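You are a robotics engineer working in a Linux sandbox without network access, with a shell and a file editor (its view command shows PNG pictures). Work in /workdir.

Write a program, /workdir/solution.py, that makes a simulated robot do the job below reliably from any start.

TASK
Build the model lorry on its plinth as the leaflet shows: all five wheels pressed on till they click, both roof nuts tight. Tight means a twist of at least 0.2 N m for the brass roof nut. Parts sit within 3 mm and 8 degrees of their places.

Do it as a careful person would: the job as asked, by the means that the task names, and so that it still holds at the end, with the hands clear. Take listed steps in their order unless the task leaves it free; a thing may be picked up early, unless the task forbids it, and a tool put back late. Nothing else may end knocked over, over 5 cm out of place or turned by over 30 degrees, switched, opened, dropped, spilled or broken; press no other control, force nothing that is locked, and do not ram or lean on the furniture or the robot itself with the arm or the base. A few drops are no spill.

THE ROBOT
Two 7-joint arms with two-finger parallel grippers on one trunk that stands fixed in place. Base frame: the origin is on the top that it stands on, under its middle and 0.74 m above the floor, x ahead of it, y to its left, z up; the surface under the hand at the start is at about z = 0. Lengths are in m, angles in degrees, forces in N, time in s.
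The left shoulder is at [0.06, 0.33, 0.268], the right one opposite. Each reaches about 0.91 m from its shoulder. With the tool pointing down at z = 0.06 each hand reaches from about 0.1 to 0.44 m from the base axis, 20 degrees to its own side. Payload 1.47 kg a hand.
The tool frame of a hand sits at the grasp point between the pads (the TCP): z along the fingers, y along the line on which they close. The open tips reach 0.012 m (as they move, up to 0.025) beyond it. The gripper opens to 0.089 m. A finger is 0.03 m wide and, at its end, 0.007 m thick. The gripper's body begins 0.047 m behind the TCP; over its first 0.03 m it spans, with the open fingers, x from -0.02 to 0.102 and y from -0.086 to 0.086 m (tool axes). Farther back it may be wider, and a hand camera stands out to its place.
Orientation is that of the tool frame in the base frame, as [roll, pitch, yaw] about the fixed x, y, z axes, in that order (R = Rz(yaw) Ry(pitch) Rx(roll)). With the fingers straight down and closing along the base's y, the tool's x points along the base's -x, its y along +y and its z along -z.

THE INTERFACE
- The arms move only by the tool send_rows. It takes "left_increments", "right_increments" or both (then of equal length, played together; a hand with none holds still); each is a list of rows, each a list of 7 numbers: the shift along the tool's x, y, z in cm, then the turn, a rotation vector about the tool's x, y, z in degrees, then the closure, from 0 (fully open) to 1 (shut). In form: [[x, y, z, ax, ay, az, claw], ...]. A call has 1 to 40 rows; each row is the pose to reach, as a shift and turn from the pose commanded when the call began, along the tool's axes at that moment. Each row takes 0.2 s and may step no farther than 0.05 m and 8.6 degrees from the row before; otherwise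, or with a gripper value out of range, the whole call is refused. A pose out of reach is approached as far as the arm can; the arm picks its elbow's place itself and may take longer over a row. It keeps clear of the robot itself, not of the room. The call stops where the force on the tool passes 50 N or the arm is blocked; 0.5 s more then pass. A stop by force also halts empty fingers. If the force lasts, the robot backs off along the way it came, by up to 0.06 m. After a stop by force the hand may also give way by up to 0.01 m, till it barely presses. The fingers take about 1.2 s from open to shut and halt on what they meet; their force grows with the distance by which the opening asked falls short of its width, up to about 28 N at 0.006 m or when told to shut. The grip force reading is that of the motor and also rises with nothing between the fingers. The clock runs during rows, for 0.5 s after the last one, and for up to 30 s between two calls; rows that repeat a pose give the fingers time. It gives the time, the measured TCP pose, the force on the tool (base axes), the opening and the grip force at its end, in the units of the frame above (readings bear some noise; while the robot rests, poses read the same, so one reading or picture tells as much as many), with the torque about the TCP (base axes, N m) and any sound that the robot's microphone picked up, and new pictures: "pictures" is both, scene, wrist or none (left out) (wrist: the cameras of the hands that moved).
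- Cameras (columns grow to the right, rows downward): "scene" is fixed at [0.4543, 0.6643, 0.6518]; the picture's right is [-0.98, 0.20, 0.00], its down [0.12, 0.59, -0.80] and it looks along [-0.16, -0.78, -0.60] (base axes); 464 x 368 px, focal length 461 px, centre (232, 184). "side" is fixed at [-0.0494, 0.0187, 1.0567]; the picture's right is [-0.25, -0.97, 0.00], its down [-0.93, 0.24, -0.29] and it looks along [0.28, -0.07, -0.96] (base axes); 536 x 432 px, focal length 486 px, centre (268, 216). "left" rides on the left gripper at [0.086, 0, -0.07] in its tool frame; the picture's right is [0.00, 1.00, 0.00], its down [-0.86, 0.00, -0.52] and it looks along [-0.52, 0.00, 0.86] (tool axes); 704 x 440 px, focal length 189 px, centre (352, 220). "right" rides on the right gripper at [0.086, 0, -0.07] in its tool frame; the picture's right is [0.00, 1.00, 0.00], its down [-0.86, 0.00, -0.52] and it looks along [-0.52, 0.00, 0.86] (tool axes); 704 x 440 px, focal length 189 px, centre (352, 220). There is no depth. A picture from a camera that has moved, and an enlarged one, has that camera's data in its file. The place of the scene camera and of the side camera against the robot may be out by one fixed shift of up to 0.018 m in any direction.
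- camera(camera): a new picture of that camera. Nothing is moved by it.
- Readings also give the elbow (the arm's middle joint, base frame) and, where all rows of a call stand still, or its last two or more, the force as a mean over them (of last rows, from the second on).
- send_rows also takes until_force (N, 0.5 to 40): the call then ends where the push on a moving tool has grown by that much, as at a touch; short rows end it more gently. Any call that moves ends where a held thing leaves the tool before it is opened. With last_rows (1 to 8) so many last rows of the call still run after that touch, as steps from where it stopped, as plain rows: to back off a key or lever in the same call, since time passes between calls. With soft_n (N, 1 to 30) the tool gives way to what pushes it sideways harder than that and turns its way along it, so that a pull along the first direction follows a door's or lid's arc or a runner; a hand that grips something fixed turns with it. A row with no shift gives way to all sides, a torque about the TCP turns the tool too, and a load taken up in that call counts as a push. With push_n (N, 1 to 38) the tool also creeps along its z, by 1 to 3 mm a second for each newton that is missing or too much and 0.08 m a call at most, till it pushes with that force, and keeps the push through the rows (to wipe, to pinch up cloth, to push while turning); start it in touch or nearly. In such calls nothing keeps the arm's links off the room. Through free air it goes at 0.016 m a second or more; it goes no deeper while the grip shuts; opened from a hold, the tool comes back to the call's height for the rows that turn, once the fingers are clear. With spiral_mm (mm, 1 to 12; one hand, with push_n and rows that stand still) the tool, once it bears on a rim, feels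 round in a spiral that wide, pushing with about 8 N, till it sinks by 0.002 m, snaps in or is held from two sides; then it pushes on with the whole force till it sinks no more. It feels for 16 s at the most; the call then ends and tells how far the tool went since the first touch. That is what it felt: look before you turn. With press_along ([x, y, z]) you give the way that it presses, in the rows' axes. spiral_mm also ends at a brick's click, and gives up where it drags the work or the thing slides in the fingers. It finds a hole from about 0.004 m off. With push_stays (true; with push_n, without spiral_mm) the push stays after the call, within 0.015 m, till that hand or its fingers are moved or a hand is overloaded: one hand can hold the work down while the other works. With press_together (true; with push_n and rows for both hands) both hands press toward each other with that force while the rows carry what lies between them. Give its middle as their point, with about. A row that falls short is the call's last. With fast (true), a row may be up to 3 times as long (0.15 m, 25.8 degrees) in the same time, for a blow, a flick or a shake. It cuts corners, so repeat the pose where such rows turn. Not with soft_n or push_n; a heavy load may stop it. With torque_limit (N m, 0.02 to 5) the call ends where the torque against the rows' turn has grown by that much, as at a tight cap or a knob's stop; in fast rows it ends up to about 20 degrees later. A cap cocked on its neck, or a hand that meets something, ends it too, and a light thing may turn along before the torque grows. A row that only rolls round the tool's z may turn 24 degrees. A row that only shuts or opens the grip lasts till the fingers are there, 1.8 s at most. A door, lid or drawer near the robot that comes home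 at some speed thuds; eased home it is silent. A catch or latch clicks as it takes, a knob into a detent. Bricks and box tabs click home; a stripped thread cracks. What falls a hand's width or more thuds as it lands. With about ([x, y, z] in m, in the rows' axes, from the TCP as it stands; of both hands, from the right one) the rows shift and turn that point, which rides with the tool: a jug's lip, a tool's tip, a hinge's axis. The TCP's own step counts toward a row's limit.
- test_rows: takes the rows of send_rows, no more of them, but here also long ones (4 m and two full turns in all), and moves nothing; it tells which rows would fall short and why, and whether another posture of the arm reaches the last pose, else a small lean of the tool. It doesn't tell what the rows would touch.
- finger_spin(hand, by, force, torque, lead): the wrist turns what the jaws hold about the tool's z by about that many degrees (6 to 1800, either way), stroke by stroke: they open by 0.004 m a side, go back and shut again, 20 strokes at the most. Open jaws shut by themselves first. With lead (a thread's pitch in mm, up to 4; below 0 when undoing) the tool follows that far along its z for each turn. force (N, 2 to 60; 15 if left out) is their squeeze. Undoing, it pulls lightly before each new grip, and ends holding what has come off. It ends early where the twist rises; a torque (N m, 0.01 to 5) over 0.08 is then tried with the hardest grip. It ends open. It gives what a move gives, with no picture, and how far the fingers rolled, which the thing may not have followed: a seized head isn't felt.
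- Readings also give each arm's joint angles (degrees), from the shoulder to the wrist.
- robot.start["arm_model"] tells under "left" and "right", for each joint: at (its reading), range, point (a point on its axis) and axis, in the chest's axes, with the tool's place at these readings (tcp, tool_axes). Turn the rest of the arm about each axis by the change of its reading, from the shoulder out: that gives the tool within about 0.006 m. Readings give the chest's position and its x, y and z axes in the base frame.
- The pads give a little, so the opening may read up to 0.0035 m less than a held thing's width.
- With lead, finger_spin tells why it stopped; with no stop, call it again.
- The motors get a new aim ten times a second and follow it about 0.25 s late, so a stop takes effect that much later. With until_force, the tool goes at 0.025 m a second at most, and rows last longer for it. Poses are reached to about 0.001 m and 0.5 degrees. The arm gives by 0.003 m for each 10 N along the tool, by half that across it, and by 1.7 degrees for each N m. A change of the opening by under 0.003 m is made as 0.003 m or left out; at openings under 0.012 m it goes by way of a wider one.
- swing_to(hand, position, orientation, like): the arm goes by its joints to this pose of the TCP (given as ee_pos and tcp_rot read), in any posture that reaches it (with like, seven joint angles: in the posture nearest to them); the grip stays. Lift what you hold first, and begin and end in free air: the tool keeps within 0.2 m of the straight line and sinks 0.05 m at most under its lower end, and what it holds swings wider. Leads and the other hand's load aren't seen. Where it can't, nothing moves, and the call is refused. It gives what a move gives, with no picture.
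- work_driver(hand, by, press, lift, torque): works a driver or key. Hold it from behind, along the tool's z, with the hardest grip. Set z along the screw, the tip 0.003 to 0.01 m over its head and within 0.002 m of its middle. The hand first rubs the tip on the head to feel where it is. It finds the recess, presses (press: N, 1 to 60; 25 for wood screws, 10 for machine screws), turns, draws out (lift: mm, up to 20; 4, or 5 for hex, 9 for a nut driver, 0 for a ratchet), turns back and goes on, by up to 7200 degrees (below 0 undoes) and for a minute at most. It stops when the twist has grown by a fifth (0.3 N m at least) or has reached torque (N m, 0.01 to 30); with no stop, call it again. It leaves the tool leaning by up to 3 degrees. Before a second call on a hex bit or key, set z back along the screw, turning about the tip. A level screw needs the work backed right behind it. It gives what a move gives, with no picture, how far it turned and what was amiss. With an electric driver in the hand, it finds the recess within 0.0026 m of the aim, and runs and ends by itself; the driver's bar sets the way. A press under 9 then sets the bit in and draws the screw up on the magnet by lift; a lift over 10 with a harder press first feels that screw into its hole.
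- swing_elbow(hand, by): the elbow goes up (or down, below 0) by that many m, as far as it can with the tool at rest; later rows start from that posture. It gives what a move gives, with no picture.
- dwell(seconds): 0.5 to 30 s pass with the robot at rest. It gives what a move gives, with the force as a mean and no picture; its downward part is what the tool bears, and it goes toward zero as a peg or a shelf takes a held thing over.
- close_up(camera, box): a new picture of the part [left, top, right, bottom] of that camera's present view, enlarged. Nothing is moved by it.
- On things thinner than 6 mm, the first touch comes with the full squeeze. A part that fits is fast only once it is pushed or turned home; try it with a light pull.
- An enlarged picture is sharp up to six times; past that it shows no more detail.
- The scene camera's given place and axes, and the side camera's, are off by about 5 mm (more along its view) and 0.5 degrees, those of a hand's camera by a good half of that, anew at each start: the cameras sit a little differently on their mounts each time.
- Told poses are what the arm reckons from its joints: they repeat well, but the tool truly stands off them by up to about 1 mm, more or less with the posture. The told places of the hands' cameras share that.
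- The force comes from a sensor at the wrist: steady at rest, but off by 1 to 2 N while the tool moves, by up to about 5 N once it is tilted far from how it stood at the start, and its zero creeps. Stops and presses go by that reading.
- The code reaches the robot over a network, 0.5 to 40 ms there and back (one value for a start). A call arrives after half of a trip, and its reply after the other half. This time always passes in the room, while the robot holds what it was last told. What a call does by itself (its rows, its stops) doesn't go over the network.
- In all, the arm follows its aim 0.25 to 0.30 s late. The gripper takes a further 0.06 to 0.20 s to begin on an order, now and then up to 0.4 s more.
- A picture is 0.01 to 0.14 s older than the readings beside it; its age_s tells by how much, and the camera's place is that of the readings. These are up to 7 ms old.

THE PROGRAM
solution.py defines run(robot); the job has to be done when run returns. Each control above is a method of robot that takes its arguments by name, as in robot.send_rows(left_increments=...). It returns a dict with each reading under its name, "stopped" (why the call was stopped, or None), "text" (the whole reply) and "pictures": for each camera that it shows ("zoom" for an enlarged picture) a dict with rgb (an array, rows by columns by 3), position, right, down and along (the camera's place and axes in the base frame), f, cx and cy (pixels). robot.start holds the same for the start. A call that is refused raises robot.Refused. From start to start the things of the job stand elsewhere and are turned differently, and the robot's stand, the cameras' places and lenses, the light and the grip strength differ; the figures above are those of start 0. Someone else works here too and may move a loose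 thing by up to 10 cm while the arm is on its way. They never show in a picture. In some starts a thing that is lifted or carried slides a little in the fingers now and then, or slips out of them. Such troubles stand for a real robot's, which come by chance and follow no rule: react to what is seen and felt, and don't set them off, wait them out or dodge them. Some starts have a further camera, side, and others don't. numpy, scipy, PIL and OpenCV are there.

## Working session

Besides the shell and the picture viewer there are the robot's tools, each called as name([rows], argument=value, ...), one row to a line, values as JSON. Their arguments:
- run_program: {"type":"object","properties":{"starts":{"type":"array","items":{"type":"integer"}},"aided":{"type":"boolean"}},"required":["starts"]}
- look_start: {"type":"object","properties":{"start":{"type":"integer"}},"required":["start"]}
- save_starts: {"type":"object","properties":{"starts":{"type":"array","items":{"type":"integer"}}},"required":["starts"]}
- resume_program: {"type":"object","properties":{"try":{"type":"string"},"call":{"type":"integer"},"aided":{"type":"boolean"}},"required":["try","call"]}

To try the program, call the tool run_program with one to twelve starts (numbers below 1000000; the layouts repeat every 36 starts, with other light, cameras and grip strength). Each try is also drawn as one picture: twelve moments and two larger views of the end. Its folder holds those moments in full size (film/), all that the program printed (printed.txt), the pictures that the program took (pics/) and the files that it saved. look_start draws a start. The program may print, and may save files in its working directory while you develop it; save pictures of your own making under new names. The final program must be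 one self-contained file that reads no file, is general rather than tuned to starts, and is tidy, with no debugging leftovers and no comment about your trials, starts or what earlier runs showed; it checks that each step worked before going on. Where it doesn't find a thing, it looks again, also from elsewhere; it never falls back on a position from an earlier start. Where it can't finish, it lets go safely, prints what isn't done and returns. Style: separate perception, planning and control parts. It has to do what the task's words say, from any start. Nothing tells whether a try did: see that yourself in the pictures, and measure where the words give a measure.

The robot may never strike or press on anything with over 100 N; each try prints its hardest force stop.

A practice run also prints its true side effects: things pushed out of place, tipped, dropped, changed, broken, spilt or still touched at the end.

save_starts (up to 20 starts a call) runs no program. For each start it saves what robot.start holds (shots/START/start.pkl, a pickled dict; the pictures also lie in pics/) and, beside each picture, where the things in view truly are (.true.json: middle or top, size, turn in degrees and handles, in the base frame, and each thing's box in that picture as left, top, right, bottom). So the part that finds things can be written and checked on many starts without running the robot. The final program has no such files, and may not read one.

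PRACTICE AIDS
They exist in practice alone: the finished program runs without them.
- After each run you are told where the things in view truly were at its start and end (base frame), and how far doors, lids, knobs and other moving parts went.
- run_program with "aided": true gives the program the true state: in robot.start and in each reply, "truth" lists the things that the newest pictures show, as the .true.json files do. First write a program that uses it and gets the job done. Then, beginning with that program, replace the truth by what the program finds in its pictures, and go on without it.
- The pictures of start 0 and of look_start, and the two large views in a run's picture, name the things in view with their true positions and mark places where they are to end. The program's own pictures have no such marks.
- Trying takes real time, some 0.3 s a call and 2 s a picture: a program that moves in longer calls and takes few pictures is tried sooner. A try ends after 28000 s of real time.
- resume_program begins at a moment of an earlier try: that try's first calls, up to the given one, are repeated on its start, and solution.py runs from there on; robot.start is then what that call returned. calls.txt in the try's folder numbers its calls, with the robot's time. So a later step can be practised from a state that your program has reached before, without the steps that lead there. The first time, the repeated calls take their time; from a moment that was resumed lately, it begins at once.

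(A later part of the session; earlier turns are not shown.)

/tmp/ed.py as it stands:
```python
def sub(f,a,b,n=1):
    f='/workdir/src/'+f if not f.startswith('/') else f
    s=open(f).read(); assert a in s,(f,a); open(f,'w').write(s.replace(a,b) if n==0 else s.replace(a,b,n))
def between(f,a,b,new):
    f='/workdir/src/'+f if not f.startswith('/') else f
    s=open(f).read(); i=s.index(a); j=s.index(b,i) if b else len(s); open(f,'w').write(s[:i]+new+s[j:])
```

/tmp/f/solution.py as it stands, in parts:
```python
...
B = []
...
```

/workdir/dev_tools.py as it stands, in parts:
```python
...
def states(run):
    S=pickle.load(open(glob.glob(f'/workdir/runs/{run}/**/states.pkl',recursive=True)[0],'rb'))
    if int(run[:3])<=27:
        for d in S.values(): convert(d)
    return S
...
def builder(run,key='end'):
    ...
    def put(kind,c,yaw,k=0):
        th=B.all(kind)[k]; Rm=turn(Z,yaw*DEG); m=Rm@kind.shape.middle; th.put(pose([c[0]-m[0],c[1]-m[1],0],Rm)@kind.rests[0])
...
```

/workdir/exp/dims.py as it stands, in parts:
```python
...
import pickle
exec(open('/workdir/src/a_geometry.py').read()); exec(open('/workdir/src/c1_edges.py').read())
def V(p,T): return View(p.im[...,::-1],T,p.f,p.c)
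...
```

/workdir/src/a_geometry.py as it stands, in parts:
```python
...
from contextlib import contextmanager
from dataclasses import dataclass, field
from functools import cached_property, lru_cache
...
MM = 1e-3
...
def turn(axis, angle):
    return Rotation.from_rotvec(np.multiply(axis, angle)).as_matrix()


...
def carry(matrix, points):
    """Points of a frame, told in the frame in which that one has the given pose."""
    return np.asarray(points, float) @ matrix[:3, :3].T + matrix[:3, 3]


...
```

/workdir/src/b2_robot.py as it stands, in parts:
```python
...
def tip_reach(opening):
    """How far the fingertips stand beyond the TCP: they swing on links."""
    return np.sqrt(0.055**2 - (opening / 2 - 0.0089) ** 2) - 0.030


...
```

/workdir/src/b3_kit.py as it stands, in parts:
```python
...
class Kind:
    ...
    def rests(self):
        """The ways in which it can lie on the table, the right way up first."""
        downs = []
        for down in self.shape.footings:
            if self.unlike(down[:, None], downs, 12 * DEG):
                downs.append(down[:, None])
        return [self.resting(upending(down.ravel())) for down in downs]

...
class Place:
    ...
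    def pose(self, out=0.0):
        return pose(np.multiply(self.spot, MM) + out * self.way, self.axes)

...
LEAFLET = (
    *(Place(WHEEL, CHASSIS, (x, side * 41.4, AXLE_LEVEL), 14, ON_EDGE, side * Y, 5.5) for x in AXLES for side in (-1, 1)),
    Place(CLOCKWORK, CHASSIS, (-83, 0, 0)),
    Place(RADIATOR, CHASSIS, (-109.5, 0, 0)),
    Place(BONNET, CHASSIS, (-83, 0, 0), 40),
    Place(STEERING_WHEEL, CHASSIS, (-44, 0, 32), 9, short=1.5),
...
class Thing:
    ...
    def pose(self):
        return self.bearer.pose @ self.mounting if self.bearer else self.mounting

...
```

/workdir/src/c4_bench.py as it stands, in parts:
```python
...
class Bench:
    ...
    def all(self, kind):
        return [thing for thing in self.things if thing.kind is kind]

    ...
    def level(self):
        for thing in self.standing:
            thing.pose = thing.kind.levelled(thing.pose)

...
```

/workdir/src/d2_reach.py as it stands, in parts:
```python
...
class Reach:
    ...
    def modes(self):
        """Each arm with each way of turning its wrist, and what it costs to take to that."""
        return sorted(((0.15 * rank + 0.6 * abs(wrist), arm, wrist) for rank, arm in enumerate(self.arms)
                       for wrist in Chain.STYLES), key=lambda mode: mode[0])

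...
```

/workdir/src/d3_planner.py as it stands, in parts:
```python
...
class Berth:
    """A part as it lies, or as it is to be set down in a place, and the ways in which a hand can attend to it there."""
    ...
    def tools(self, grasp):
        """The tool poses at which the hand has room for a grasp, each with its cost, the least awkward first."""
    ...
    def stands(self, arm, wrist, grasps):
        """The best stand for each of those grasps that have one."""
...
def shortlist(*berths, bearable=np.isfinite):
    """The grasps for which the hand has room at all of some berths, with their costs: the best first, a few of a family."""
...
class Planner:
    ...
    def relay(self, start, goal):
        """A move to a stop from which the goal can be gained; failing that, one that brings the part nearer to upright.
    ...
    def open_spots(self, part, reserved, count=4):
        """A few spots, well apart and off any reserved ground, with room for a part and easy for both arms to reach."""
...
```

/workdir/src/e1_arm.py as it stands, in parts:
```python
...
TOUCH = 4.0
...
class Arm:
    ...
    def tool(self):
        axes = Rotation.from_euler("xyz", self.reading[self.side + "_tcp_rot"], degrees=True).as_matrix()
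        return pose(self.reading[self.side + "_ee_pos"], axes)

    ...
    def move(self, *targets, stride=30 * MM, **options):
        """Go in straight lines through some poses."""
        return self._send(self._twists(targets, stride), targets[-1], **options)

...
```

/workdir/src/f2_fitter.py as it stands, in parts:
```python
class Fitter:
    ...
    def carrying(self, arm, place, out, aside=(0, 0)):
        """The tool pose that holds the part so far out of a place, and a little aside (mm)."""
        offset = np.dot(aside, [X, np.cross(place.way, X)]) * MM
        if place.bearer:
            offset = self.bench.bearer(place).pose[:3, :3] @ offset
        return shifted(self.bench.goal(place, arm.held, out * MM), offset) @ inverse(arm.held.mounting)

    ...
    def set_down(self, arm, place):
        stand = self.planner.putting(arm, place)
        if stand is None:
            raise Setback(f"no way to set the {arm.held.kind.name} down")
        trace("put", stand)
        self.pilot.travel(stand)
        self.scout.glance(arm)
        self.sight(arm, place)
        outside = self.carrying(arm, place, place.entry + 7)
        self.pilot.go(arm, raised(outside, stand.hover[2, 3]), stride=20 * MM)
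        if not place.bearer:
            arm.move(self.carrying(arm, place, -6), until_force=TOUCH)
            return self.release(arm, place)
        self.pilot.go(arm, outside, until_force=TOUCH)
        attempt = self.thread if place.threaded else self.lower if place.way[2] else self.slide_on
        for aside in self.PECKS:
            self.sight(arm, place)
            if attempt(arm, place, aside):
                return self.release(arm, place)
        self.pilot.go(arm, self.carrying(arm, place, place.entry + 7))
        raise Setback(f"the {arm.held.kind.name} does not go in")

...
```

```bash
cd /workdir && cat > /tmp/e3.py <<'EOF'
import sys; sys.path.insert(0,'/workdir')
from ed import sub
sub('a_geometry.py','from dataclasses import dataclass, field','from dataclasses import dataclass, field, replace')
sub('f2_fitter.py','arm.move(self.carrying(arm, place, -6), until_force=TOUCH)','arm.move(self.carrying(arm, place, place.short or -6), until_force=TOUCH)')
EOF
python /tmp/e3.py && ./mk.sh && cat exp/rests.py && cat exp/feas.py && cat dev_tools.py
```

```text
"""rests.py run [steps]: plans for each kind lying in each rest on an open spot"""
from lab import *
import dev_tools as D
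from exp.feas import check
run=sys.argv[1]; S=D.states(run); keys={len(d['fitted']):k for k,d in S.items() if k!='end'}
rng=np.random.default_rng(int(os.environ.get('SEED',0)))
for n in map(int,sys.argv[2:]):
    step=LEAFLET[n]
    for i,rest in enumerate(step.kind.rests):
        b=D.builder(run,keys[n]); B=b.bench; B.level()
        if arm:=next((a for a in b.arms if a.held),None): arm.held.put(pose([.4,0,0]))
        parts=[p for p in B.all(step.kind) if p not in b.fitted.values()]; part=parts[0]
        for p in parts[1:]: p.put(None)
        spot=b.planner.open_spots(part,())[1]
        part.put(pose(spot,turn(Z,rng.uniform(0,6.28)))@rest)
        for s in b.remaining[1:]: b.fitted[s]=None
        b.site=B.chassis.pose
        check(b,'%s rest %s'%(step.kind.name,rest[2,:3].round(1)))
from lab import *
import dev_tools as D
def short(s): return s.arm.side[0]+('%.0f'%(np.arccos(min(1,-s.tool[2,2]))/DEG) if s.tool[2,2]>-.999 else '')+('f' if abs(s.above[4])>2 else '')+('^' if np.hypot(*(s.gate-s.tool)[:2,3])>.01 else '')
def check(b,tag,verbose=False):
    out=[]; t0=time.time(); B=b.bench; B.level()
    for step in b.remaining:
        b.reach.slack=0
        for k in range(9):
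            t1=time.time()
            try: m=b.mend_site() or b.fetching(step)
            except DeadEnd:
                b.reach.slack+=5*MM; out.append('[bolder]')
                if b.reach.slack<.016: continue
                out.append('[NO %s]'%step.kind.name); p=[t for t in B.all(step.kind) if t not in b.fitted.values()][0]; p.put(step.pose(),B.bearer(step)); b.fitted[step]=p; break
            if verbose: print('  ',m.part.kind.name,short(m.stand),'w %.1f'%(m.grasp.width/MM),'tip',(carry(m.grasp.tool,tip_reach(m.grasp.width)*Z)/MM).round(),'flaw %.2f cost %.2f'%(m.grasp.flaw,m.cost),'%.1fs'%(time.time()-t1))
            if m.part.kind in BASES:
                d=m.place.pose()[:3,3]-m.part.pose[:3,3]; out.append('SHIFT-%s(%.0f,%.0f,%.0f %s)'%(m.part.kind.name[:4],d[0]/MM,d[1]/MM,heading(m.place.pose()@inverse(m.part.pose))/DEG,short(m.stand)))
            else: out.append(('' if m.part.kind is step.kind else m.part.kind.name[:4].upper()+':')+short(m.stand)+('' if m.place is step else '>slot' if m.place.bearer else '>table')+('(%.1f)'%m.cost if m.cost>2 else ''))
            if time.time()-t1>25: out.append('<%.0fs>'%(time.time()-t1))
            b.arms.sort(key=lambda a:a is not m.stand.arm); m.part.put(m.place.pose(),B.bearer(m.place))
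            if m.place is step: b.fitted[step]=m.part; break
        f={WHEEL:b.planner.squeezing,STEERING_WHEEL:b.planner.pressing,NUT:b.planner.screwing}.get(step.kind)
        if f:
            s=f(step)
            if not s: out.append('[FAST]')
            elif s.cost>1.5 or 0<s.sweep<4: out.append('{%s %.1f %.0f}'%(short(s),s.cost,s.sweep/DEG))
    print(tag,' '.join(out),'%.0fs'%(time.time()-t0),flush=True)
if __name__=='__main__':
  for a in sys.argv[1:]:
    if a!='-v': check(D.from_truth(int(a)) if a.isdigit() else D.builder(a,34 if a=='018_start0' else 'end'),a,'-v' in sys.argv)
from lab import *
OLD=[0,1,6,10,11,12,13,14,15,16,17,18,2,3,4,5,7,8,9,19,20]   # new index -> index in states of runs <= 027
def states(run):
    S=pickle.load(open(glob.glob(f'/workdir/runs/{run}/**/states.pkl',recursive=True)[0],'rb'))
    if int(run[:3])<=27:
        for d in S.values(): convert(d)
    return S
def convert(d):
    T=[d['things'][i] for i in OLD]
    d['things']=[(m@pose(rotation=ON_EDGE) if 12<=k<16 else m,None if i is None else OLD.index(i)) for k,(m,i) in enumerate(T)]
    d['fitted']={s:OLD.index(t) for s,t in d['fitted'].items()}
    return d
def bench(d,palms=None):
    b=Bench(); T=b.things+(palms or [Thing(Kind('hand',Shape(),'dark')) for _ in range(2)])
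    for t,(place,i) in zip(T,d['things']): t.put(place,None if i is None else T[i])
    if 'heights' in d: b.room.heights=d['heights'].astype(float)
    return b
def builder(run,key='end'):
    class R:
        start=pickle.load(open(glob.glob(f'/workdir/runs/{run}/**/first.pkl',recursive=True)[0],'rb'))
    b=Builder(R); d=states(run)[key]
    T=b.bench.things+[a.palm for a in b.arms]
    for t,(place,i) in zip(T,d['things']): t.put(place,None if i is None else T[i])
    b.fitted.update({LEAFLET[s]:T[t] for s,t in d['fitted'].items()})
    b.bench.room.heights=d['heights'].astype(float); b.bench.room.settle()
    for a in b.arms: a.__dict__.update(d['arms'][a.side])
    for t,(seen,haunts) in zip(T,d.get('lore',[])): t.last_seen,t.haunts=seen,[(m,None if i is None else T[i]) for m,i in haunts]
    for a in b.arms if 'more' in d else []:
        s,g=d['more'][a.side]; a.stand,a.grasp=s and Stand(a,*s),g and Grasp(*g)
    b.arms.sort(key=lambda a:a.side!=d['first'])
    return b
def from_truth(i):
    class R: start=start(i)
    b=Builder(R); t=truth(i); B=b.bench
    def get(n): return [x for x in t if n in x['name']]
    def put(kind,c,yaw,k=0):
        th=B.all(kind)[k]; Rm=turn(Z,yaw*DEG); m=Rm@kind.shape.middle; th.put(pose([c[0]-m[0],c[1]-m[1],0],Rm)@kind.rests[0])
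    for n,kind in (('chassis',CHASSIS),('clockwork',CLOCKWORK),('bonnet',BONNET),('radiator',RADIATOR),('seat',SEAT),('cab roof',ROOF),('bed',BED),('steering',STEERING_WHEEL),('nut',NUT)):
        x=get(n)[0]; put(kind,x['centre'],x['yaw'])
    w=get('lorry wheel'); put(WHEEL_RACK,np.mean([x['centre'] for x in w],0),w[0]['yaw'])
    s=get('board'); c=np.mean([x['centre'] for x in s],0); d=np.subtract(get('tailboard')[0]['centre'],c); put(BOARD_RACK,c,np.arctan2(d[1],d[0])/DEG-90)
    P=np.vstack([carry(x.pose,x.kind.shape.corners) for x in B.placed]); lo,hi=P.min(0)-.12,P.max(0)+.12; S=B.room.spots
    B.room.heights[(S[...,0]<hi[0])&(S[...,1]>min(lo[1],-.5))&(S[...,1]<max(hi[1],.5))]=0; B.room.heights[S[...,0]<.9]*=(np.abs(S[...,1])>1.1)[S[...,0]<.9]; B.room.settle()
    return b
```

```bash
cd /workdir && export OMP_NUM_THREADS=1 && (timeout 550 python -m exp.rests 034_start20 0 4 5 6 7 > /tmp/r1.txt 2>&1 & timeout 550 python -m exp.rests 034_start20 8 9 10 11 13 14 > /tmp/r2.txt 2>&1; wait); cat /tmp/r1.txt /tmp/r2.txt
```

```text
wheel rest [0. 0. 1.] r60(2.7) 1s
wheel rest [1. 0. 0.] r15 5s
clockwork unit rest [0. 0. 1.] l 2s
clockwork unit rest [1. 0. 0.] [bolder] [bolder] r30>table(5.1) <43s> l 126s
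clockwork unit rest [0. 1. 0.] r30>table(4.3) l 1s
clockwork unit rest [ 0.6  0.  -0.8] r7^>table(22.5) <37s> l60>table(4.5) l 41s
clockwork unit rest [ 0.   0.6 -0.8] r8>table(22.4) <46s> [bolder] [bolder] [bolder] [bolder] [NO clockwork unit] 166s
radiator rest [0. 0. 1.] l15 2s
radiator rest [1. 0. 0.] [bolder] [bolder] [bolder] [bolder] [NO radiator] 70s
radiator rest [0. 1. 0.] r60(3.1) 5s
bonnet rest [0. 0. 1.] l 1s
bonnet rest [1. 0. 0.] r60(2.9) 2s
bonnet rest [0. 1. 0.] l60>table(4.1) l 3s
bonnet rest [-0.  0. -1.] r60>table(6.5) r60(3.2) 10s
steering wheel rest [0. 0. 1.] l15 1s
steering wheel rest [1. 0. 0.] r60^(2.8) 1s
steering wheel rest [-0.  0. -1.] r60>table(6.6) l60(3.1) 8s
seat rest [0. 0. 1.] r 1s
seat rest [0. 1. 0.] r60(3.3) 1s
seat rest [-0. -1.  0.] r>table(4.6) r30(3.0) 8s
seat rest [-1.  0.  0.] r60>table(3.7) r 2s
seat rest [ 0.8  0.  -0.6] [bolder] [bolder] [bolder] [bolder] [NO seat] 69s
load bed rest [0. 0. 1.] r 4s
load bed rest [0. 1. 0.] l>table(4.8) l30(3.4) 9s
load bed rest [-0. -1.  0.] l30>table(5.0) l 3s
load bed rest [-0.4  0.  -0.9] [bolder] [bolder] [bolder] [bolder] [NO load bed] 77s
tailboard rest [0. 1. 0.] [bolder] [bolder] [bolder] [bolder] [NO tailboard] 22s
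sideboard rest [0. 1. 0.] [bolder] [bolder] [bolder] [bolder] [NO sideboard] 39s
roof rest [0. 0. 1.] l 1s
roof rest [-0.  0. -1.] [bolder] [bolder] [bolder] [bolder] [NO roof] 36s
nut rest [0. 0. 1.] r 0s
nut rest [1. 0. 0.] r33>table(4.3) r 5s
nut rest [-0.  0. -1.] r60>table(23.5) r30>table(4.0) r 9s
```

```bash
cd /workdir && export OMP_NUM_THREADS=1 && sed -n 80,300p src/a_geometry.py && cat src/b2_robot.py
```

```text
def cuboid(middle, half_size):
    return np.add(middle, np.multiply(list(itertools.product((-1, 1), repeat=3)), half_size))


def gap(first, second):
    """Distance and angle between two poses."""
    twist = to_twist(inverse(first) @ second)
    return np.linalg.norm(twist[:3]), np.linalg.norm(twist[3:])


def heading(matrix):
    return np.arctan2(matrix[1, 0], matrix[0, 0])


def slid(matrix, toward):
    """A pose slid and turned on the level, and no more, to be like another."""
    return pose(np.r_[toward[:2, 3], matrix[2, 3]], turn(Z, heading(toward @ inverse(matrix))) @ matrix[:3, :3])


def wrap(angle):
    return (angle + np.pi) % (2 * np.pi) - np.pi


def hand_down(yaw, lean=0.0):
    """Tool axes with the fingers down and the camera toward yaw; lean swings the fingers away from it."""
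    return turn(Z, yaw) @ np.diag([1.0, -1.0, -1.0]) @ turn(Y, -lean)


def _box_distance(excess):
    return (np.linalg.norm(np.maximum(excess, 0), axis=1) + np.minimum(excess.max(1), 0)).min(initial=np.inf)


class Shape:
    """A rigid thing as the edges that a camera sees on it and the solids that hide them.

    It is drawn in millimetres from boxes and rods along the axes of its own frame.
    """

    def __init__(self, spacing=1.5):
        self.spacing = spacing * MM
        self.points = np.zeros((0, 3))
        self.tangents = np.zeros((0, 3))
        self.boxes = []
        self.rods = []

    def _edge(self, points, tangents):
        self.points = np.vstack([self.points, points])
        self.tangents = np.vstack([self.tangents, np.broadcast_to(tangents, points.shape)])

    def _fractions(self, length):
        count = max(2, int(length / self.spacing))
        return (np.arange(count)[:, None] + 0.5) / count

    def line(self, start, end, trim=0.0):
        start, end = np.multiply(start, MM), np.multiply(end, MM)
        along = unit(end - start)
        start, end = start + trim * MM * along, end - trim * MM * along
        self._edge(start + self._fractions(np.linalg.norm(end - start)) * (end - start), along)

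    def ring(self, centre, radius, axis=2):
        count = max(10, int(2 * np.pi * radius * MM / self.spacing))
        angle = (np.arange(count)[:, None] + 0.5) * 2 * np.pi / count
        u, v = np.eye(3)[(axis + 1) % 3], np.eye(3)[(axis + 2) % 3]
        self._edge((centre + radius * (np.cos(angle) * u + np.sin(angle) * v)) * MM,
                   np.cos(angle) * v - np.sin(angle) * u)

    def solid(self, xs, ys, zs):
        self.boxes.append(np.sort([xs, ys, zs]).T * MM)

    def box(self, xs, ys, zs, bevel=0.0, trim=1.0):
        self.solid(xs, ys, zs)
        spans = np.sort([xs, ys, zs]).astype(float)
        for axis, i, j in itertools.product(range(3), (0, 1), (0, 1)):
            u, v = (axis + 1) % 3, (axis + 2) % 3
            if np.ptp(spans[axis]) < 2 * trim + 1:
                continue
            for cut_u, cut_v in {(bevel, 0.0), (0.0, bevel)}:
                ends = np.zeros((2, 3))
                ends[:, axis] = spans[axis]
                ends[:, u] = spans[u, i] + cut_u * (1 - 2 * i)
                ends[:, v] = spans[v, j] + cut_v * (1 - 2 * j)
                self.line(*ends, trim)

    def rod(self, centre, radius, span, axis=2, rims=(True, True)):
        """A cylinder about the line through centre along an axis, between two coordinates on it."""
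        self.rods.append((np.multiply(centre, MM), radius * MM, np.sort(span) * MM, axis))
        for level, drawn in zip(span, rims):
            if drawn:
                self.ring(np.where(np.arange(3) == axis, level, centre), radius, axis)

    @cached_property
    def hulls(self):
        """The corners of each solid, a rod taken as a prism."""
        hulls = [np.array(list(itertools.product(*box.T))) for box in self.boxes]
        angle = (np.arange(16)[:, None] + 0.5) * np.pi / 8
        for centre, radius, span, axis in self.rods:
            u, v, along = np.roll(np.eye(3), -axis - 1, 0)
            rim = centre * (1 - along) + radius * (np.cos(angle) * u + np.sin(angle) * v) / np.cos(np.pi / 16)
            hulls.append(np.vstack([rim + level * along for level in span]))
        return hulls

    @cached_property
    def corners(self):
        return np.vstack(self.hulls or [self.points])

    @cached_property
    def middle(self):
        return (self.corners.min(0) + self.corners.max(0)) / 2

    @cached_property
    def radius(self):
        return np.linalg.norm(self.corners - self.middle, axis=1).max()

    @cached_property
    def balance(self):
        """About where its weight bears."""
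        volumes = [ConvexHull(hull).volume for hull in self.hulls]
        return np.average([hull.mean(0) for hull in self.hulls], 0, volumes)

    @cached_property
    def footings(self):
        """The directions, in its own frame, that point down while it lies steady on a table."""
        found = []
        normals = np.unique(ConvexHull(self.corners).equations[:, :3].round(6), axis=0)
        for down in sorted(normals, key=lambda normal: (normal[2] > -0.999, -np.abs(normal).max())):
            flat = (self.corners - self.balance) @ upending(down).T
            sole = flat[flat[:, 2] < flat[:, 2].min() + 0.01 * MM, :2]
            if ConvexHull(sole, qhull_options="QJ").equations[:, 2].max() < 0.15 * flat[:, 2].min():
                found.append(down)
        return found

    @cached_property
    def surface(self):
        """Points spread over the solids' surfaces."""
        def steps(low, high):
            return np.linspace(low, high, int((high - low) / (3.5 * MM)) + 2)

        points = []
        for low, high in self.boxes:
            lattice = np.array(list(itertools.product(*map(steps, low, high))))
            points.append(lattice[((lattice == low) | (lattice == high)).any(1)])
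        for centre, radius, span, axis in self.rods:
            u, v, along = np.roll(np.eye(3), -axis - 1, 0)
            angle = np.linspace(0, 2 * np.pi, 8 + int(radius / (0.7 * MM)), endpoint=False)[:, None]
            rim = np.cos(angle) * u + np.sin(angle) * v
            rings = [(radius, level) for level in steps(*span)] + list(itertools.product(steps(0, radius)[:-1], span))
            points += [centre * (1 - along) + size * rim + level * along for size, level in rings]
        return np.vstack(points)

    def distance(self, points):
        """How near the points come to the solids; below zero, how deep they go in."""
        nearest = np.inf
        for low, high in self.boxes:
            nearest = min(nearest, _box_distance(np.maximum(low - points, points - high)))
        for centre, radius, span, axis in self.rods:
            radial = np.linalg.norm(np.delete(points - centre, axis, 1), axis=1) - radius
            axial = np.maximum(span[0] - points[:, axis], points[:, axis] - span[1])
            nearest = min(nearest, _box_distance(np.c_[radial, axial]))
        return nearest

    def outline(self, eye):
        """All edge points and their tangents for an eye, the rods' flanks included."""
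        points, tangents = [self.points], [self.tangents]
        for centre, radius, span, axis in self.rods:
            along = np.eye(3)[axis]
            toward = (eye - centre) * (1 - along)
            distance = np.linalg.norm(toward)
            if distance < 1.5 * radius:
                continue
            toward, cos = toward / distance, radius / distance
            spine = centre * (1 - along) + (span[0] + self._fractions(np.ptp(span)) * np.ptp(span)) * along
            for side in (-1, 1):
                points.append(spine + radius * (cos * toward + side * np.sqrt(1 - cos**2) * np.cross(along, toward)))
                tangents.append(np.broadcast_to(along, spine.shape))
        return np.vstack(points), np.vstack(tangents)

    def hides(self, points, eye, skin=0.15 * MM):
        """Which points the solids, pared by a skin, hide from the eye."""
        rays = eye - points
        rays = np.where(np.abs(rays) < 1e-9, 1e-9, rays)
        hidden = np.zeros(len(points), bool)
        if self.boxes:
            low, high = np.transpose(self.boxes, (1, 2, 0))[..., None] - points.T[:, None]
            a, b = (low + skin) / rays.T[:, None], (high - skin) / rays.T[:, None]
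            enter, leave = np.minimum(a, b).max(0), np.maximum(a, b).min(0)
            hidden = ((leave > np.maximum(enter, 0)) & (enter < 1)).any(0)
        for centre, radius, span, axis in self.rods:
            across = [(axis + 1) % 3, (axis + 2) % 3]
            start, ray = (points - centre)[:, across], rays[:, across]
            square = (ray**2).sum(1)
            middle = -(start * ray).sum(1) / square
            spread = middle**2 - ((start**2).sum(1) - (radius - skin) ** 2) / square
            half = np.sqrt(np.maximum(spread, 0))
            a = (span[0] + skin - points[:, axis]) / rays[:, axis]
            b = (span[1] - skin - points[:, axis]) / rays[:, axis]
            enter = np.maximum(middle - half, np.minimum(a, b))
            leave = np.minimum(middle + half, np.maximum(a, b))
            hidden |= (leave > np.maximum(enter, 0)) & (enter < 1)
        return hidden


class Group(Shape):
    """Several shapes that stand at given poses, taken as one."""

    def __init__(self, members):
        super().__init__()
        self.members = members

    @cached_property
    def hulls(self):
        return [carry(where, hull) for shape, where in self.members for hull in shape.hulls]

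    def outline(self, eye):
        drawn = [(shape.outline(carry(inverse(where), eye)), where) for shape, where in self.members]
        return (np.vstack([carry(where, points) for (points, _), where in drawn]),
                np.vstack([tangents @ where[:3, :3].T for (_, tangents), where in drawn]))

    def hides(self, points, eye, skin=0.15 * MM):
        return np.any([shape.hides(carry(inverse(where), points), carry(inverse(where), eye), skin)
                       for shape, where in self.members], 0)


# ======================================================================================
# The robot's build
# ======================================================================================

FULL_OPENING = 88.7 * MM
PAD = 15 * MM
PAD_LENGTH = 38 * MM
FEET = np.array([(0, 0, 0), (0.06, 0.33, 0), (0.06, -0.33, 0)])
CAMERA = pose((0.086, 0, -0.07), turn(Y, -31.15 * DEG) @ turn(Z, 90 * DEG))

# Balls (x, y, z, radius) that cover the hand, in its own frame, and the pole between the arms.
HAND_BALLS = MM * np.array([
    (0, 0, 0, 30), (0, -38, -25, 22), (0, 38, -25, 22), (0, -58, -65, 22), (0, 58, -65, 22), (4, -22, -80, 38),
    (4, 22, -80, 38), (-35, 0, -100, 28), (0, 0, -125, 50), (0, 0, -180, 45), (0, 0, -240, 48), (88, 0, -80, 27)])
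POLE_BALLS = MM * np.array([(0, 0, 0, 55), (0, 0, 55, 35), (-55, 0, 100, 45), (5, 0, 100, 45)]
                           + [(-0.235 * rise, 0, 100 + rise, 35) for rise in range(50, 900, 50)])


def tip_reach(opening):
    """How far the fingertips stand beyond the TCP: they swing on links."""
    return np.sqrt(0.055**2 - (opening / 2 - 0.0089) ** 2) - 0.030


@lru_cache(maxsize=None)
def draw_hand(opening, with_camera=False):
    half, tip = opening / 2 / MM, tip_reach(opening) / MM
    shape = Shape()
    for side in (-1, 1):
        shape.solid((-15, 15), (side * half, side * (half + 7)), (tip - 38, tip))
        shape.solid((-8, 8), (side * half, side * (half + 14)), (tip - 40, tip - 8))
        shape.solid((-13.5, 13.5), (side * half, side * (half + 19)), (tip - 52, tip - 38))
        shape.solid((-9, 9), (0, side * (54 + 0.72 * half)), (-90, tip - 62))
        shape.solid((-9, 9), (side * half, side * (half + 40)), (tip - 66, tip - 46))
    shape.solid((-22, 30), (-52, 52), (-150, -47))
    shape.solid((-55, 38), (-38, 38), (-200, -78))
    if with_camera:
        shape.solid((68, 108), (-17, 17), (-100, -62))
    return shape


def draw_finger_edges(opening):
    """The edges of the fingers that the hand's own camera sees sharply."""
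    half, tip = opening / 2 / MM, tip_reach(opening) / MM
    shape = Shape(0.5)
    for side in (-1, 1):
        shape.line((-10, side * half, tip - 1), (10, side * half, tip - 1))
        shape.line((-14.5, side * half, tip - 5), (-14.5, side * half, tip - 28))
        shape.line((16.15, side * (half + 6.83), tip - 2.5), (16.15, side * (half + 6.83), tip - 11))
        shape.line((16.15, side * (half + 3), tip - 2.45), (16.15, side * (half + 6), tip - 2.45))
        shape.line((7.95, side * (half + 13.92), tip - 12), (7.95, side * (half + 13.92), tip - 22))
    return shape
```

```bash
cd /workdir && export OMP_NUM_THREADS=1 && cat > exp/t.py <<'EOF'
from lab import *
import dev_tools as D, cProfile, pstats
run='034_start20'; S=D.states(run); keys={len(d['fitted']):k for k,d in S.items() if k!='end'}
n,i=int(sys.argv[1]),int(sys.argv[2])
step=LEAFLET[n]; rest=step.kind.rests[i]
b=D.builder(run,keys[n]); B=b.bench; B.level()
part=[p for p in B.all(step.kind) if p not in b.fitted.values()][0]
spot=b.planner.open_spots(part,())[1]; print(spot, len(step.kind.grasps))
part.put(pose(spot,turn(Z,1.0))@rest)
s=Berth(b.reach,part); g=Berth(b.reach,part,step)
for c,gr in shortlist(s):
    st=[(a.side[0],w) for _,a,w in b.reach.modes() if s.stands(a,w,[gr])]
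    print('%.2f'%c,'w %.1f'%(gr.width/MM),gr.tool[:3,2].round(2),gr.tool[:3,0].round(2),(carry(gr.tool,tip_reach(gr.width)*Z)/MM).round(),st,'goal',[round(c,1) for _,c in g.tools(gr)],[(a.side[0],w) for _,a,w in b.reach.modes() if g.stands(a,w,[gr])])
p=cProfile.Profile(); p.enable(); print(b.planner.relay(s,g)); p.disable(); pstats.Stats(p).sort_stats('cumtime').print_stats(14)
EOF
timeout 300 python -m exp.t 5 1 | cut -c1-170
```

```text
[0.325  0.2375 0.    ] 4328
0.12 w 44.0 [-1.  0.  0.] [ 0.  0. -1.] [-3.  0. 18.] [('l', 0), ('r', 0), ('l', -1)] goal [] []
0.12 w 44.0 [-1.  0.  0.] [ 0. -0.  1.] [-3.  0. 18.] [('l', 0), ('r', 0), ('l', -1)] goal [] []
0.16 w 44.0 [-1.  0.  0.] [ 0.  0. -1.] [-2.  0. 18.] [('l', 0), ('r', 0), ('l', -1)] goal [] []
0.16 w 44.0 [-1.  0.  0.] [ 0. -0.  1.] [-2.  0. 18.] [('l', 0), ('r', 0), ('l', -1)] goal [] []
0.35 w 44.0 [-0.97  0.   -0.26] [ 0.26  0.   -0.97] [ 1.  0. 17.] [('l', 0), ('r', 0), ('l', 1), ('l', -1)] goal [] []
0.35 w 44.0 [-0.97  0.    0.26] [ 0.26 -0.    0.97] [ 1.  0. 25.] [('l', 0), ('r', 0), ('l', 1), ('l', -1)] goal [] []
0.37 w 44.0 [-0.97  0.    0.26] [ 0.26 -0.    0.97] [ 1.  0. 18.] [('l', 0), ('r', 0), ('l', 1), ('l', -1)] goal [] []
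0.37 w 44.0 [-0.97  0.   -0.26] [ 0.26  0.   -0.97] [1. 0. 9.] [('l', 0), ('r', 0), ('l', 1), ('l', -1)] goal [] []
0.65 w 44.0 [-0.87  0.    0.5 ] [ 0.5  -0.    0.87] [ 4.  0. 29.] [('l', 0)] goal [] []
0.65 w 44.0 [-0.87  0.   -0.5 ] [ 0.5   0.   -0.87] [4. 0. 8.] [('l', 0), ('r', 0), ('l', 1), ('l', -1), ('r', 1)] goal [] []
0.66 w 44.0 [-0.97  0.   -0.26] [-0.26  0.    0.97] [ 1.  0. 17.] [('l', 0), ('r', 0), ('l', 1), ('l', -1)] goal [] []
0.66 w 44.0 [-0.97  0.    0.26] [-0.26  0.   -0.97] [ 1.  0. 25.] [('l', 0), ('r', 0), ('l', 1), ('l', -1)] goal [] []
0.68 w 44.0 [-0.97  0.    0.26] [-0.26  0.   -0.97] [ 1.  0. 18.] [('l', 0), ('r', 0), ('l', 1), ('l', -1)] goal [] []
0.68 w 44.0 [-0.97  0.   -0.26] [-0.26  0.    0.97] [1. 0. 9.] [('l', 0), ('r', 0), ('l', 1), ('l', -1)] goal [] []
0.69 w 44.0 [-0.87  0.   -0.5 ] [ 0.5   0.   -0.87] [ 4.  0. 16.] [('l', 0), ('r', 0), ('l', 1), ('l', -1), ('r', 1)] goal [] []
0.70 w 44.0 [-0.87  0.    0.5 ] [ 0.5  -0.    0.87] [ 4.  0. 21.] [('l', 0)] goal [] []
0.71 w 44.0 [ 0.87  0.   -0.5 ] [-0.5   0.   -0.87] [-5.  0. 16.] [('l', 0), ('r', 0), ('l', 1), ('l', -1), ('r', 1)] goal [] []
0.73 w 44.0 [ 0.87  0.   -0.5 ] [-0.5   0.   -0.87] [-5.  0. 17.] [('l', 0), ('r', 0), ('l', 1), ('l', -1), ('r', 1)] goal [] []
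0.94 w 44.0 [-0.71  0.   -0.71] [ 0.71  0.   -0.71] [8. 0. 8.] [('l', 0), ('r', 0), ('r', 1)] goal [np.float64(1.8)] []
0.94 w 44.0 [-0.71  0.    0.71] [ 0.71 -0.    0.71] [ 8.  0. 29.] [('l', 0)] goal [] []
0.98 w 44.0 [-0.71  0.   -0.71] [ 0.71  0.   -0.71] [9. 0. 8.] [('l', 0), ('r', 0), ('r', 1)] goal [np.float64(1.8)] []
0.98 w 44.0 [-0.71  0.    0.71] [ 0.71 -0.    0.71] [ 9.  0. 29.] [('l', 0)] goal [] []
1.19 w 44.0 [-0.5   0.   -0.87] [ 0.87  0.   -0.5 ] [10.  0.  8.] [('l', 0)] goal [np.float64(1.1)] []
1.19 w 44.0 [-0.5   0.    0.87] [ 0.87 -0.    0.5 ] [10.  0. 29.] [] goal [] []
1.23 w 44.0 [-0.5   0.    0.87] [ 0.87 -0.    0.5 ] [10.  0. 36.] [] goal [] []
1.24 w 44.0 [-0.5   0.   -0.87] [ 0.87  0.   -0.5 ] [10.  0.  1.] [('l', 0)] goal [np.float64(1.3)] []
1.30 w 44.0 [ 0.71  0.   -0.71] [-0.71  0.   -0.71] [-12.   0.  12.] [('l', 0), ('r', 0), ('r', 1)] goal [np.float64(1.8)] []
1.31 w 44.0 [ 0.71  0.   -0.71] [-0.71  0.   -0.71] [-12.   0.  13.] [('l', 0), ('r', 0), ('r', 1)] goal [np.float64(1.8)] []
1.34 w 44.0 [ 0.5   0.   -0.87] [-0.87  0.   -0.5 ] [-12.   0.  12.] [('l', 0)] goal [np.float64(1.1)] []
1.34 w 44.0 [ 0.5   0.   -0.87] [-0.87  0.   -0.5 ] [-12.   0.  10.] [('l', 0)] goal [np.float64(1.1)] []
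1.37 w 44.0 [-0.87  0.    0.5 ] [-0.5   0.   -0.87] [ 4.  0. 29.] [('l', 0)] goal [] []
1.38 w 44.0 [-0.87  0.   -0.5 ] [-0.5   0.    0.87] [4. 0. 8.] [('l', 0), ('r', 0), ('l', 1), ('l', -1), ('r', 1), ('r', -1)] goal [np.float64(1.1)] []
1.42 w 44.0 [-0.87  0.   -0.5 ] [-0.5   0.    0.87] [ 4.  0. 16.] [('l', 0), ('r', 0), ('l', 1), ('l', -1), ('r', 1), ('r', -1)] goal [np.float64(0.9)] []
1.43 w 44.0 [-0.87  0.    0.5 ] [-0.5   0.   -0.87] [ 4.  0. 21.] [('l', 0)] goal [] []
1.43 w 44.0 [ 0.87  0.   -0.5 ] [ 0.5  -0.    0.87] [-5.  0. 16.] [('l', 0), ('r', 0), ('l', 1), ('l', -1), ('r', 1), ('r', -1)] goal [np.float64(0.9)] []
1.45 w 44.0 [ 0.87  0.   -0.5 ] [ 0.5  -0.    0.87] [-5.  0. 17.] [('l', 0), ('r', 0), ('l', 1), ('l', -1), ('r', 1), ('r', -1)] goal [np.float64(0.9)] []
2.56 w 44.0 [ 0.71  0.   -0.71] [ 0.71 -0.    0.71] [-12.   0.  12.] [('l', 0), ('r', 0), ('r', 1), ('r', -1)] goal [np.float64(0.6)] []
2.57 w 44.0 [ 0.71  0.   -0.71] [ 0.71 -0.    0.71] [-12.   0.  13.] [('l', 0), ('r', 0), ('r', 1), ('r', -1)] goal [np.float64(0.6)] []
2.57 w 44.0 [-0.71  0.    0.71] [-0.71  0.   -0.71] [12.  0. 25.] [] goal [] []
2.58 w 44.0 [-0.71  0.    0.71] [-0.71  0.   -0.71] [12.  0. 24.] [] goal [] []
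2.66 w 44.0 [-0.71  0.   -0.71] [-0.71  0.    0.71] [14.  0. 10.] [('l', 0), ('r', 0), ('r', 1), ('r', -1)] goal [np.float64(0.6)] []
2.84 w 44.0 [-0.71  0.   -0.71] [-0.71  0.    0.71] [14.  0. 18.] [('l', 0), ('r', 0), ('r', 1), ('r', -1)] goal [np.float64(0.6)] []
Move(part=<solution.Thing object at 0x7fc849d9fce0>, grasp=Grasp(tool=array([[ 0.866 , -0.    , -0.5   ,  0.0217],
       [ 0.    , -1.    ,  0.    ,  0.    ],
       [-0.5   , -0.    , -0.866 ,  0.0363],
       [ 0.    ,  0.    ,  0.    ,  1.    ]]), width=np.float64(0.044), flaw=np.float64(0.34864938882226243), family=(Pinch(closing=array([0., 1., 0.]), xs=(-4.6, 4.6), y
       [ 0.4207, -0.5403,  0.7287,  0.207 ],
       [ 0.866 ,  0.    , -0.5   ,  0.0271],
       [ 0.    ,  0.    ,  0.    ,  1.    ]]), hover=array([[ 0.2702,  0.8415,  0.4679,  0.3054],
       [ 0.4207, -0.5403,  0.7287,  0.207 ],
       [ 0.866 ,  0.    , -0.5   ,  0.0821],
       [ 0.    ,  0.    ,  0.    ,  1.    ]]), gate=array([[ 0.2702,  0.8415,  0.4679,  0.3054],
       [ 0.4207, -0.5403,  0.7287,  0.207 ],
       [ 0.866 ,  0.    , -0.5   ,  0.21  ],
       [ 0.    ,  0.    ,  0.    ,  1.    ]]), above=array([ 1.1667, -0.2718,  0.    ,  2.5975, -0.7991,  1.5821,  2.4947]), cost=np.float64(1.3497019242795605), sweep=0.
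       [ 0.7071,  0.7071,  0.    ],
       [ 0.    ,  0.    ,  1.    ]]), way=array([0., 0., 1.]), short=0), cost=np.float64(5.1350687604574325))
         3457363 function calls (3455966 primitive calls) in 3.453 seconds

   Ordered by: cumulative time
   List reduced from 301 to 14 due to restriction <14>

   ncalls  tottime  percall  cumtime  percall filename:lineno(function)
        1    0.000    0.000    3.451    3.451 /workdir/solution.py:1742(relay)
        6    0.002    0.000    3.402    0.567 /workdir/solution.py:1716(transfer)
      180    0.002    0.000    2.727    0.015 /workdir/solution.py:1667(stands)
      180    0.006    0.000    2.684    0.015 /workdir/solution.py:1513(stands)
      201    0.009    0.000    2.586    0.013 /workdir/solution.py:1491(_strain)
      201    0.217    0.001    2.232    0.011 /workdir/solution.py:1352(solve)
     3530    0.449    0.000    1.727    0.000 /workdir/solution.py:1338(forward)
       89    0.012    0.000    0.673    0.008 /workdir/solution.py:1681(shortlist)
     3576    0.023    0.000    0.615    0.000 /workdir/solution.py:1655(tools)
     9288    0.004    0.000    0.581    0.000 {built-in method builtins.all}
     3448    0.002    0.000    0.561    0.000 /workdir/solution.py:1694(<genexpr>)
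     1849    0.001    0.000    0.559    0.000 {built-in method builtins.any}
```

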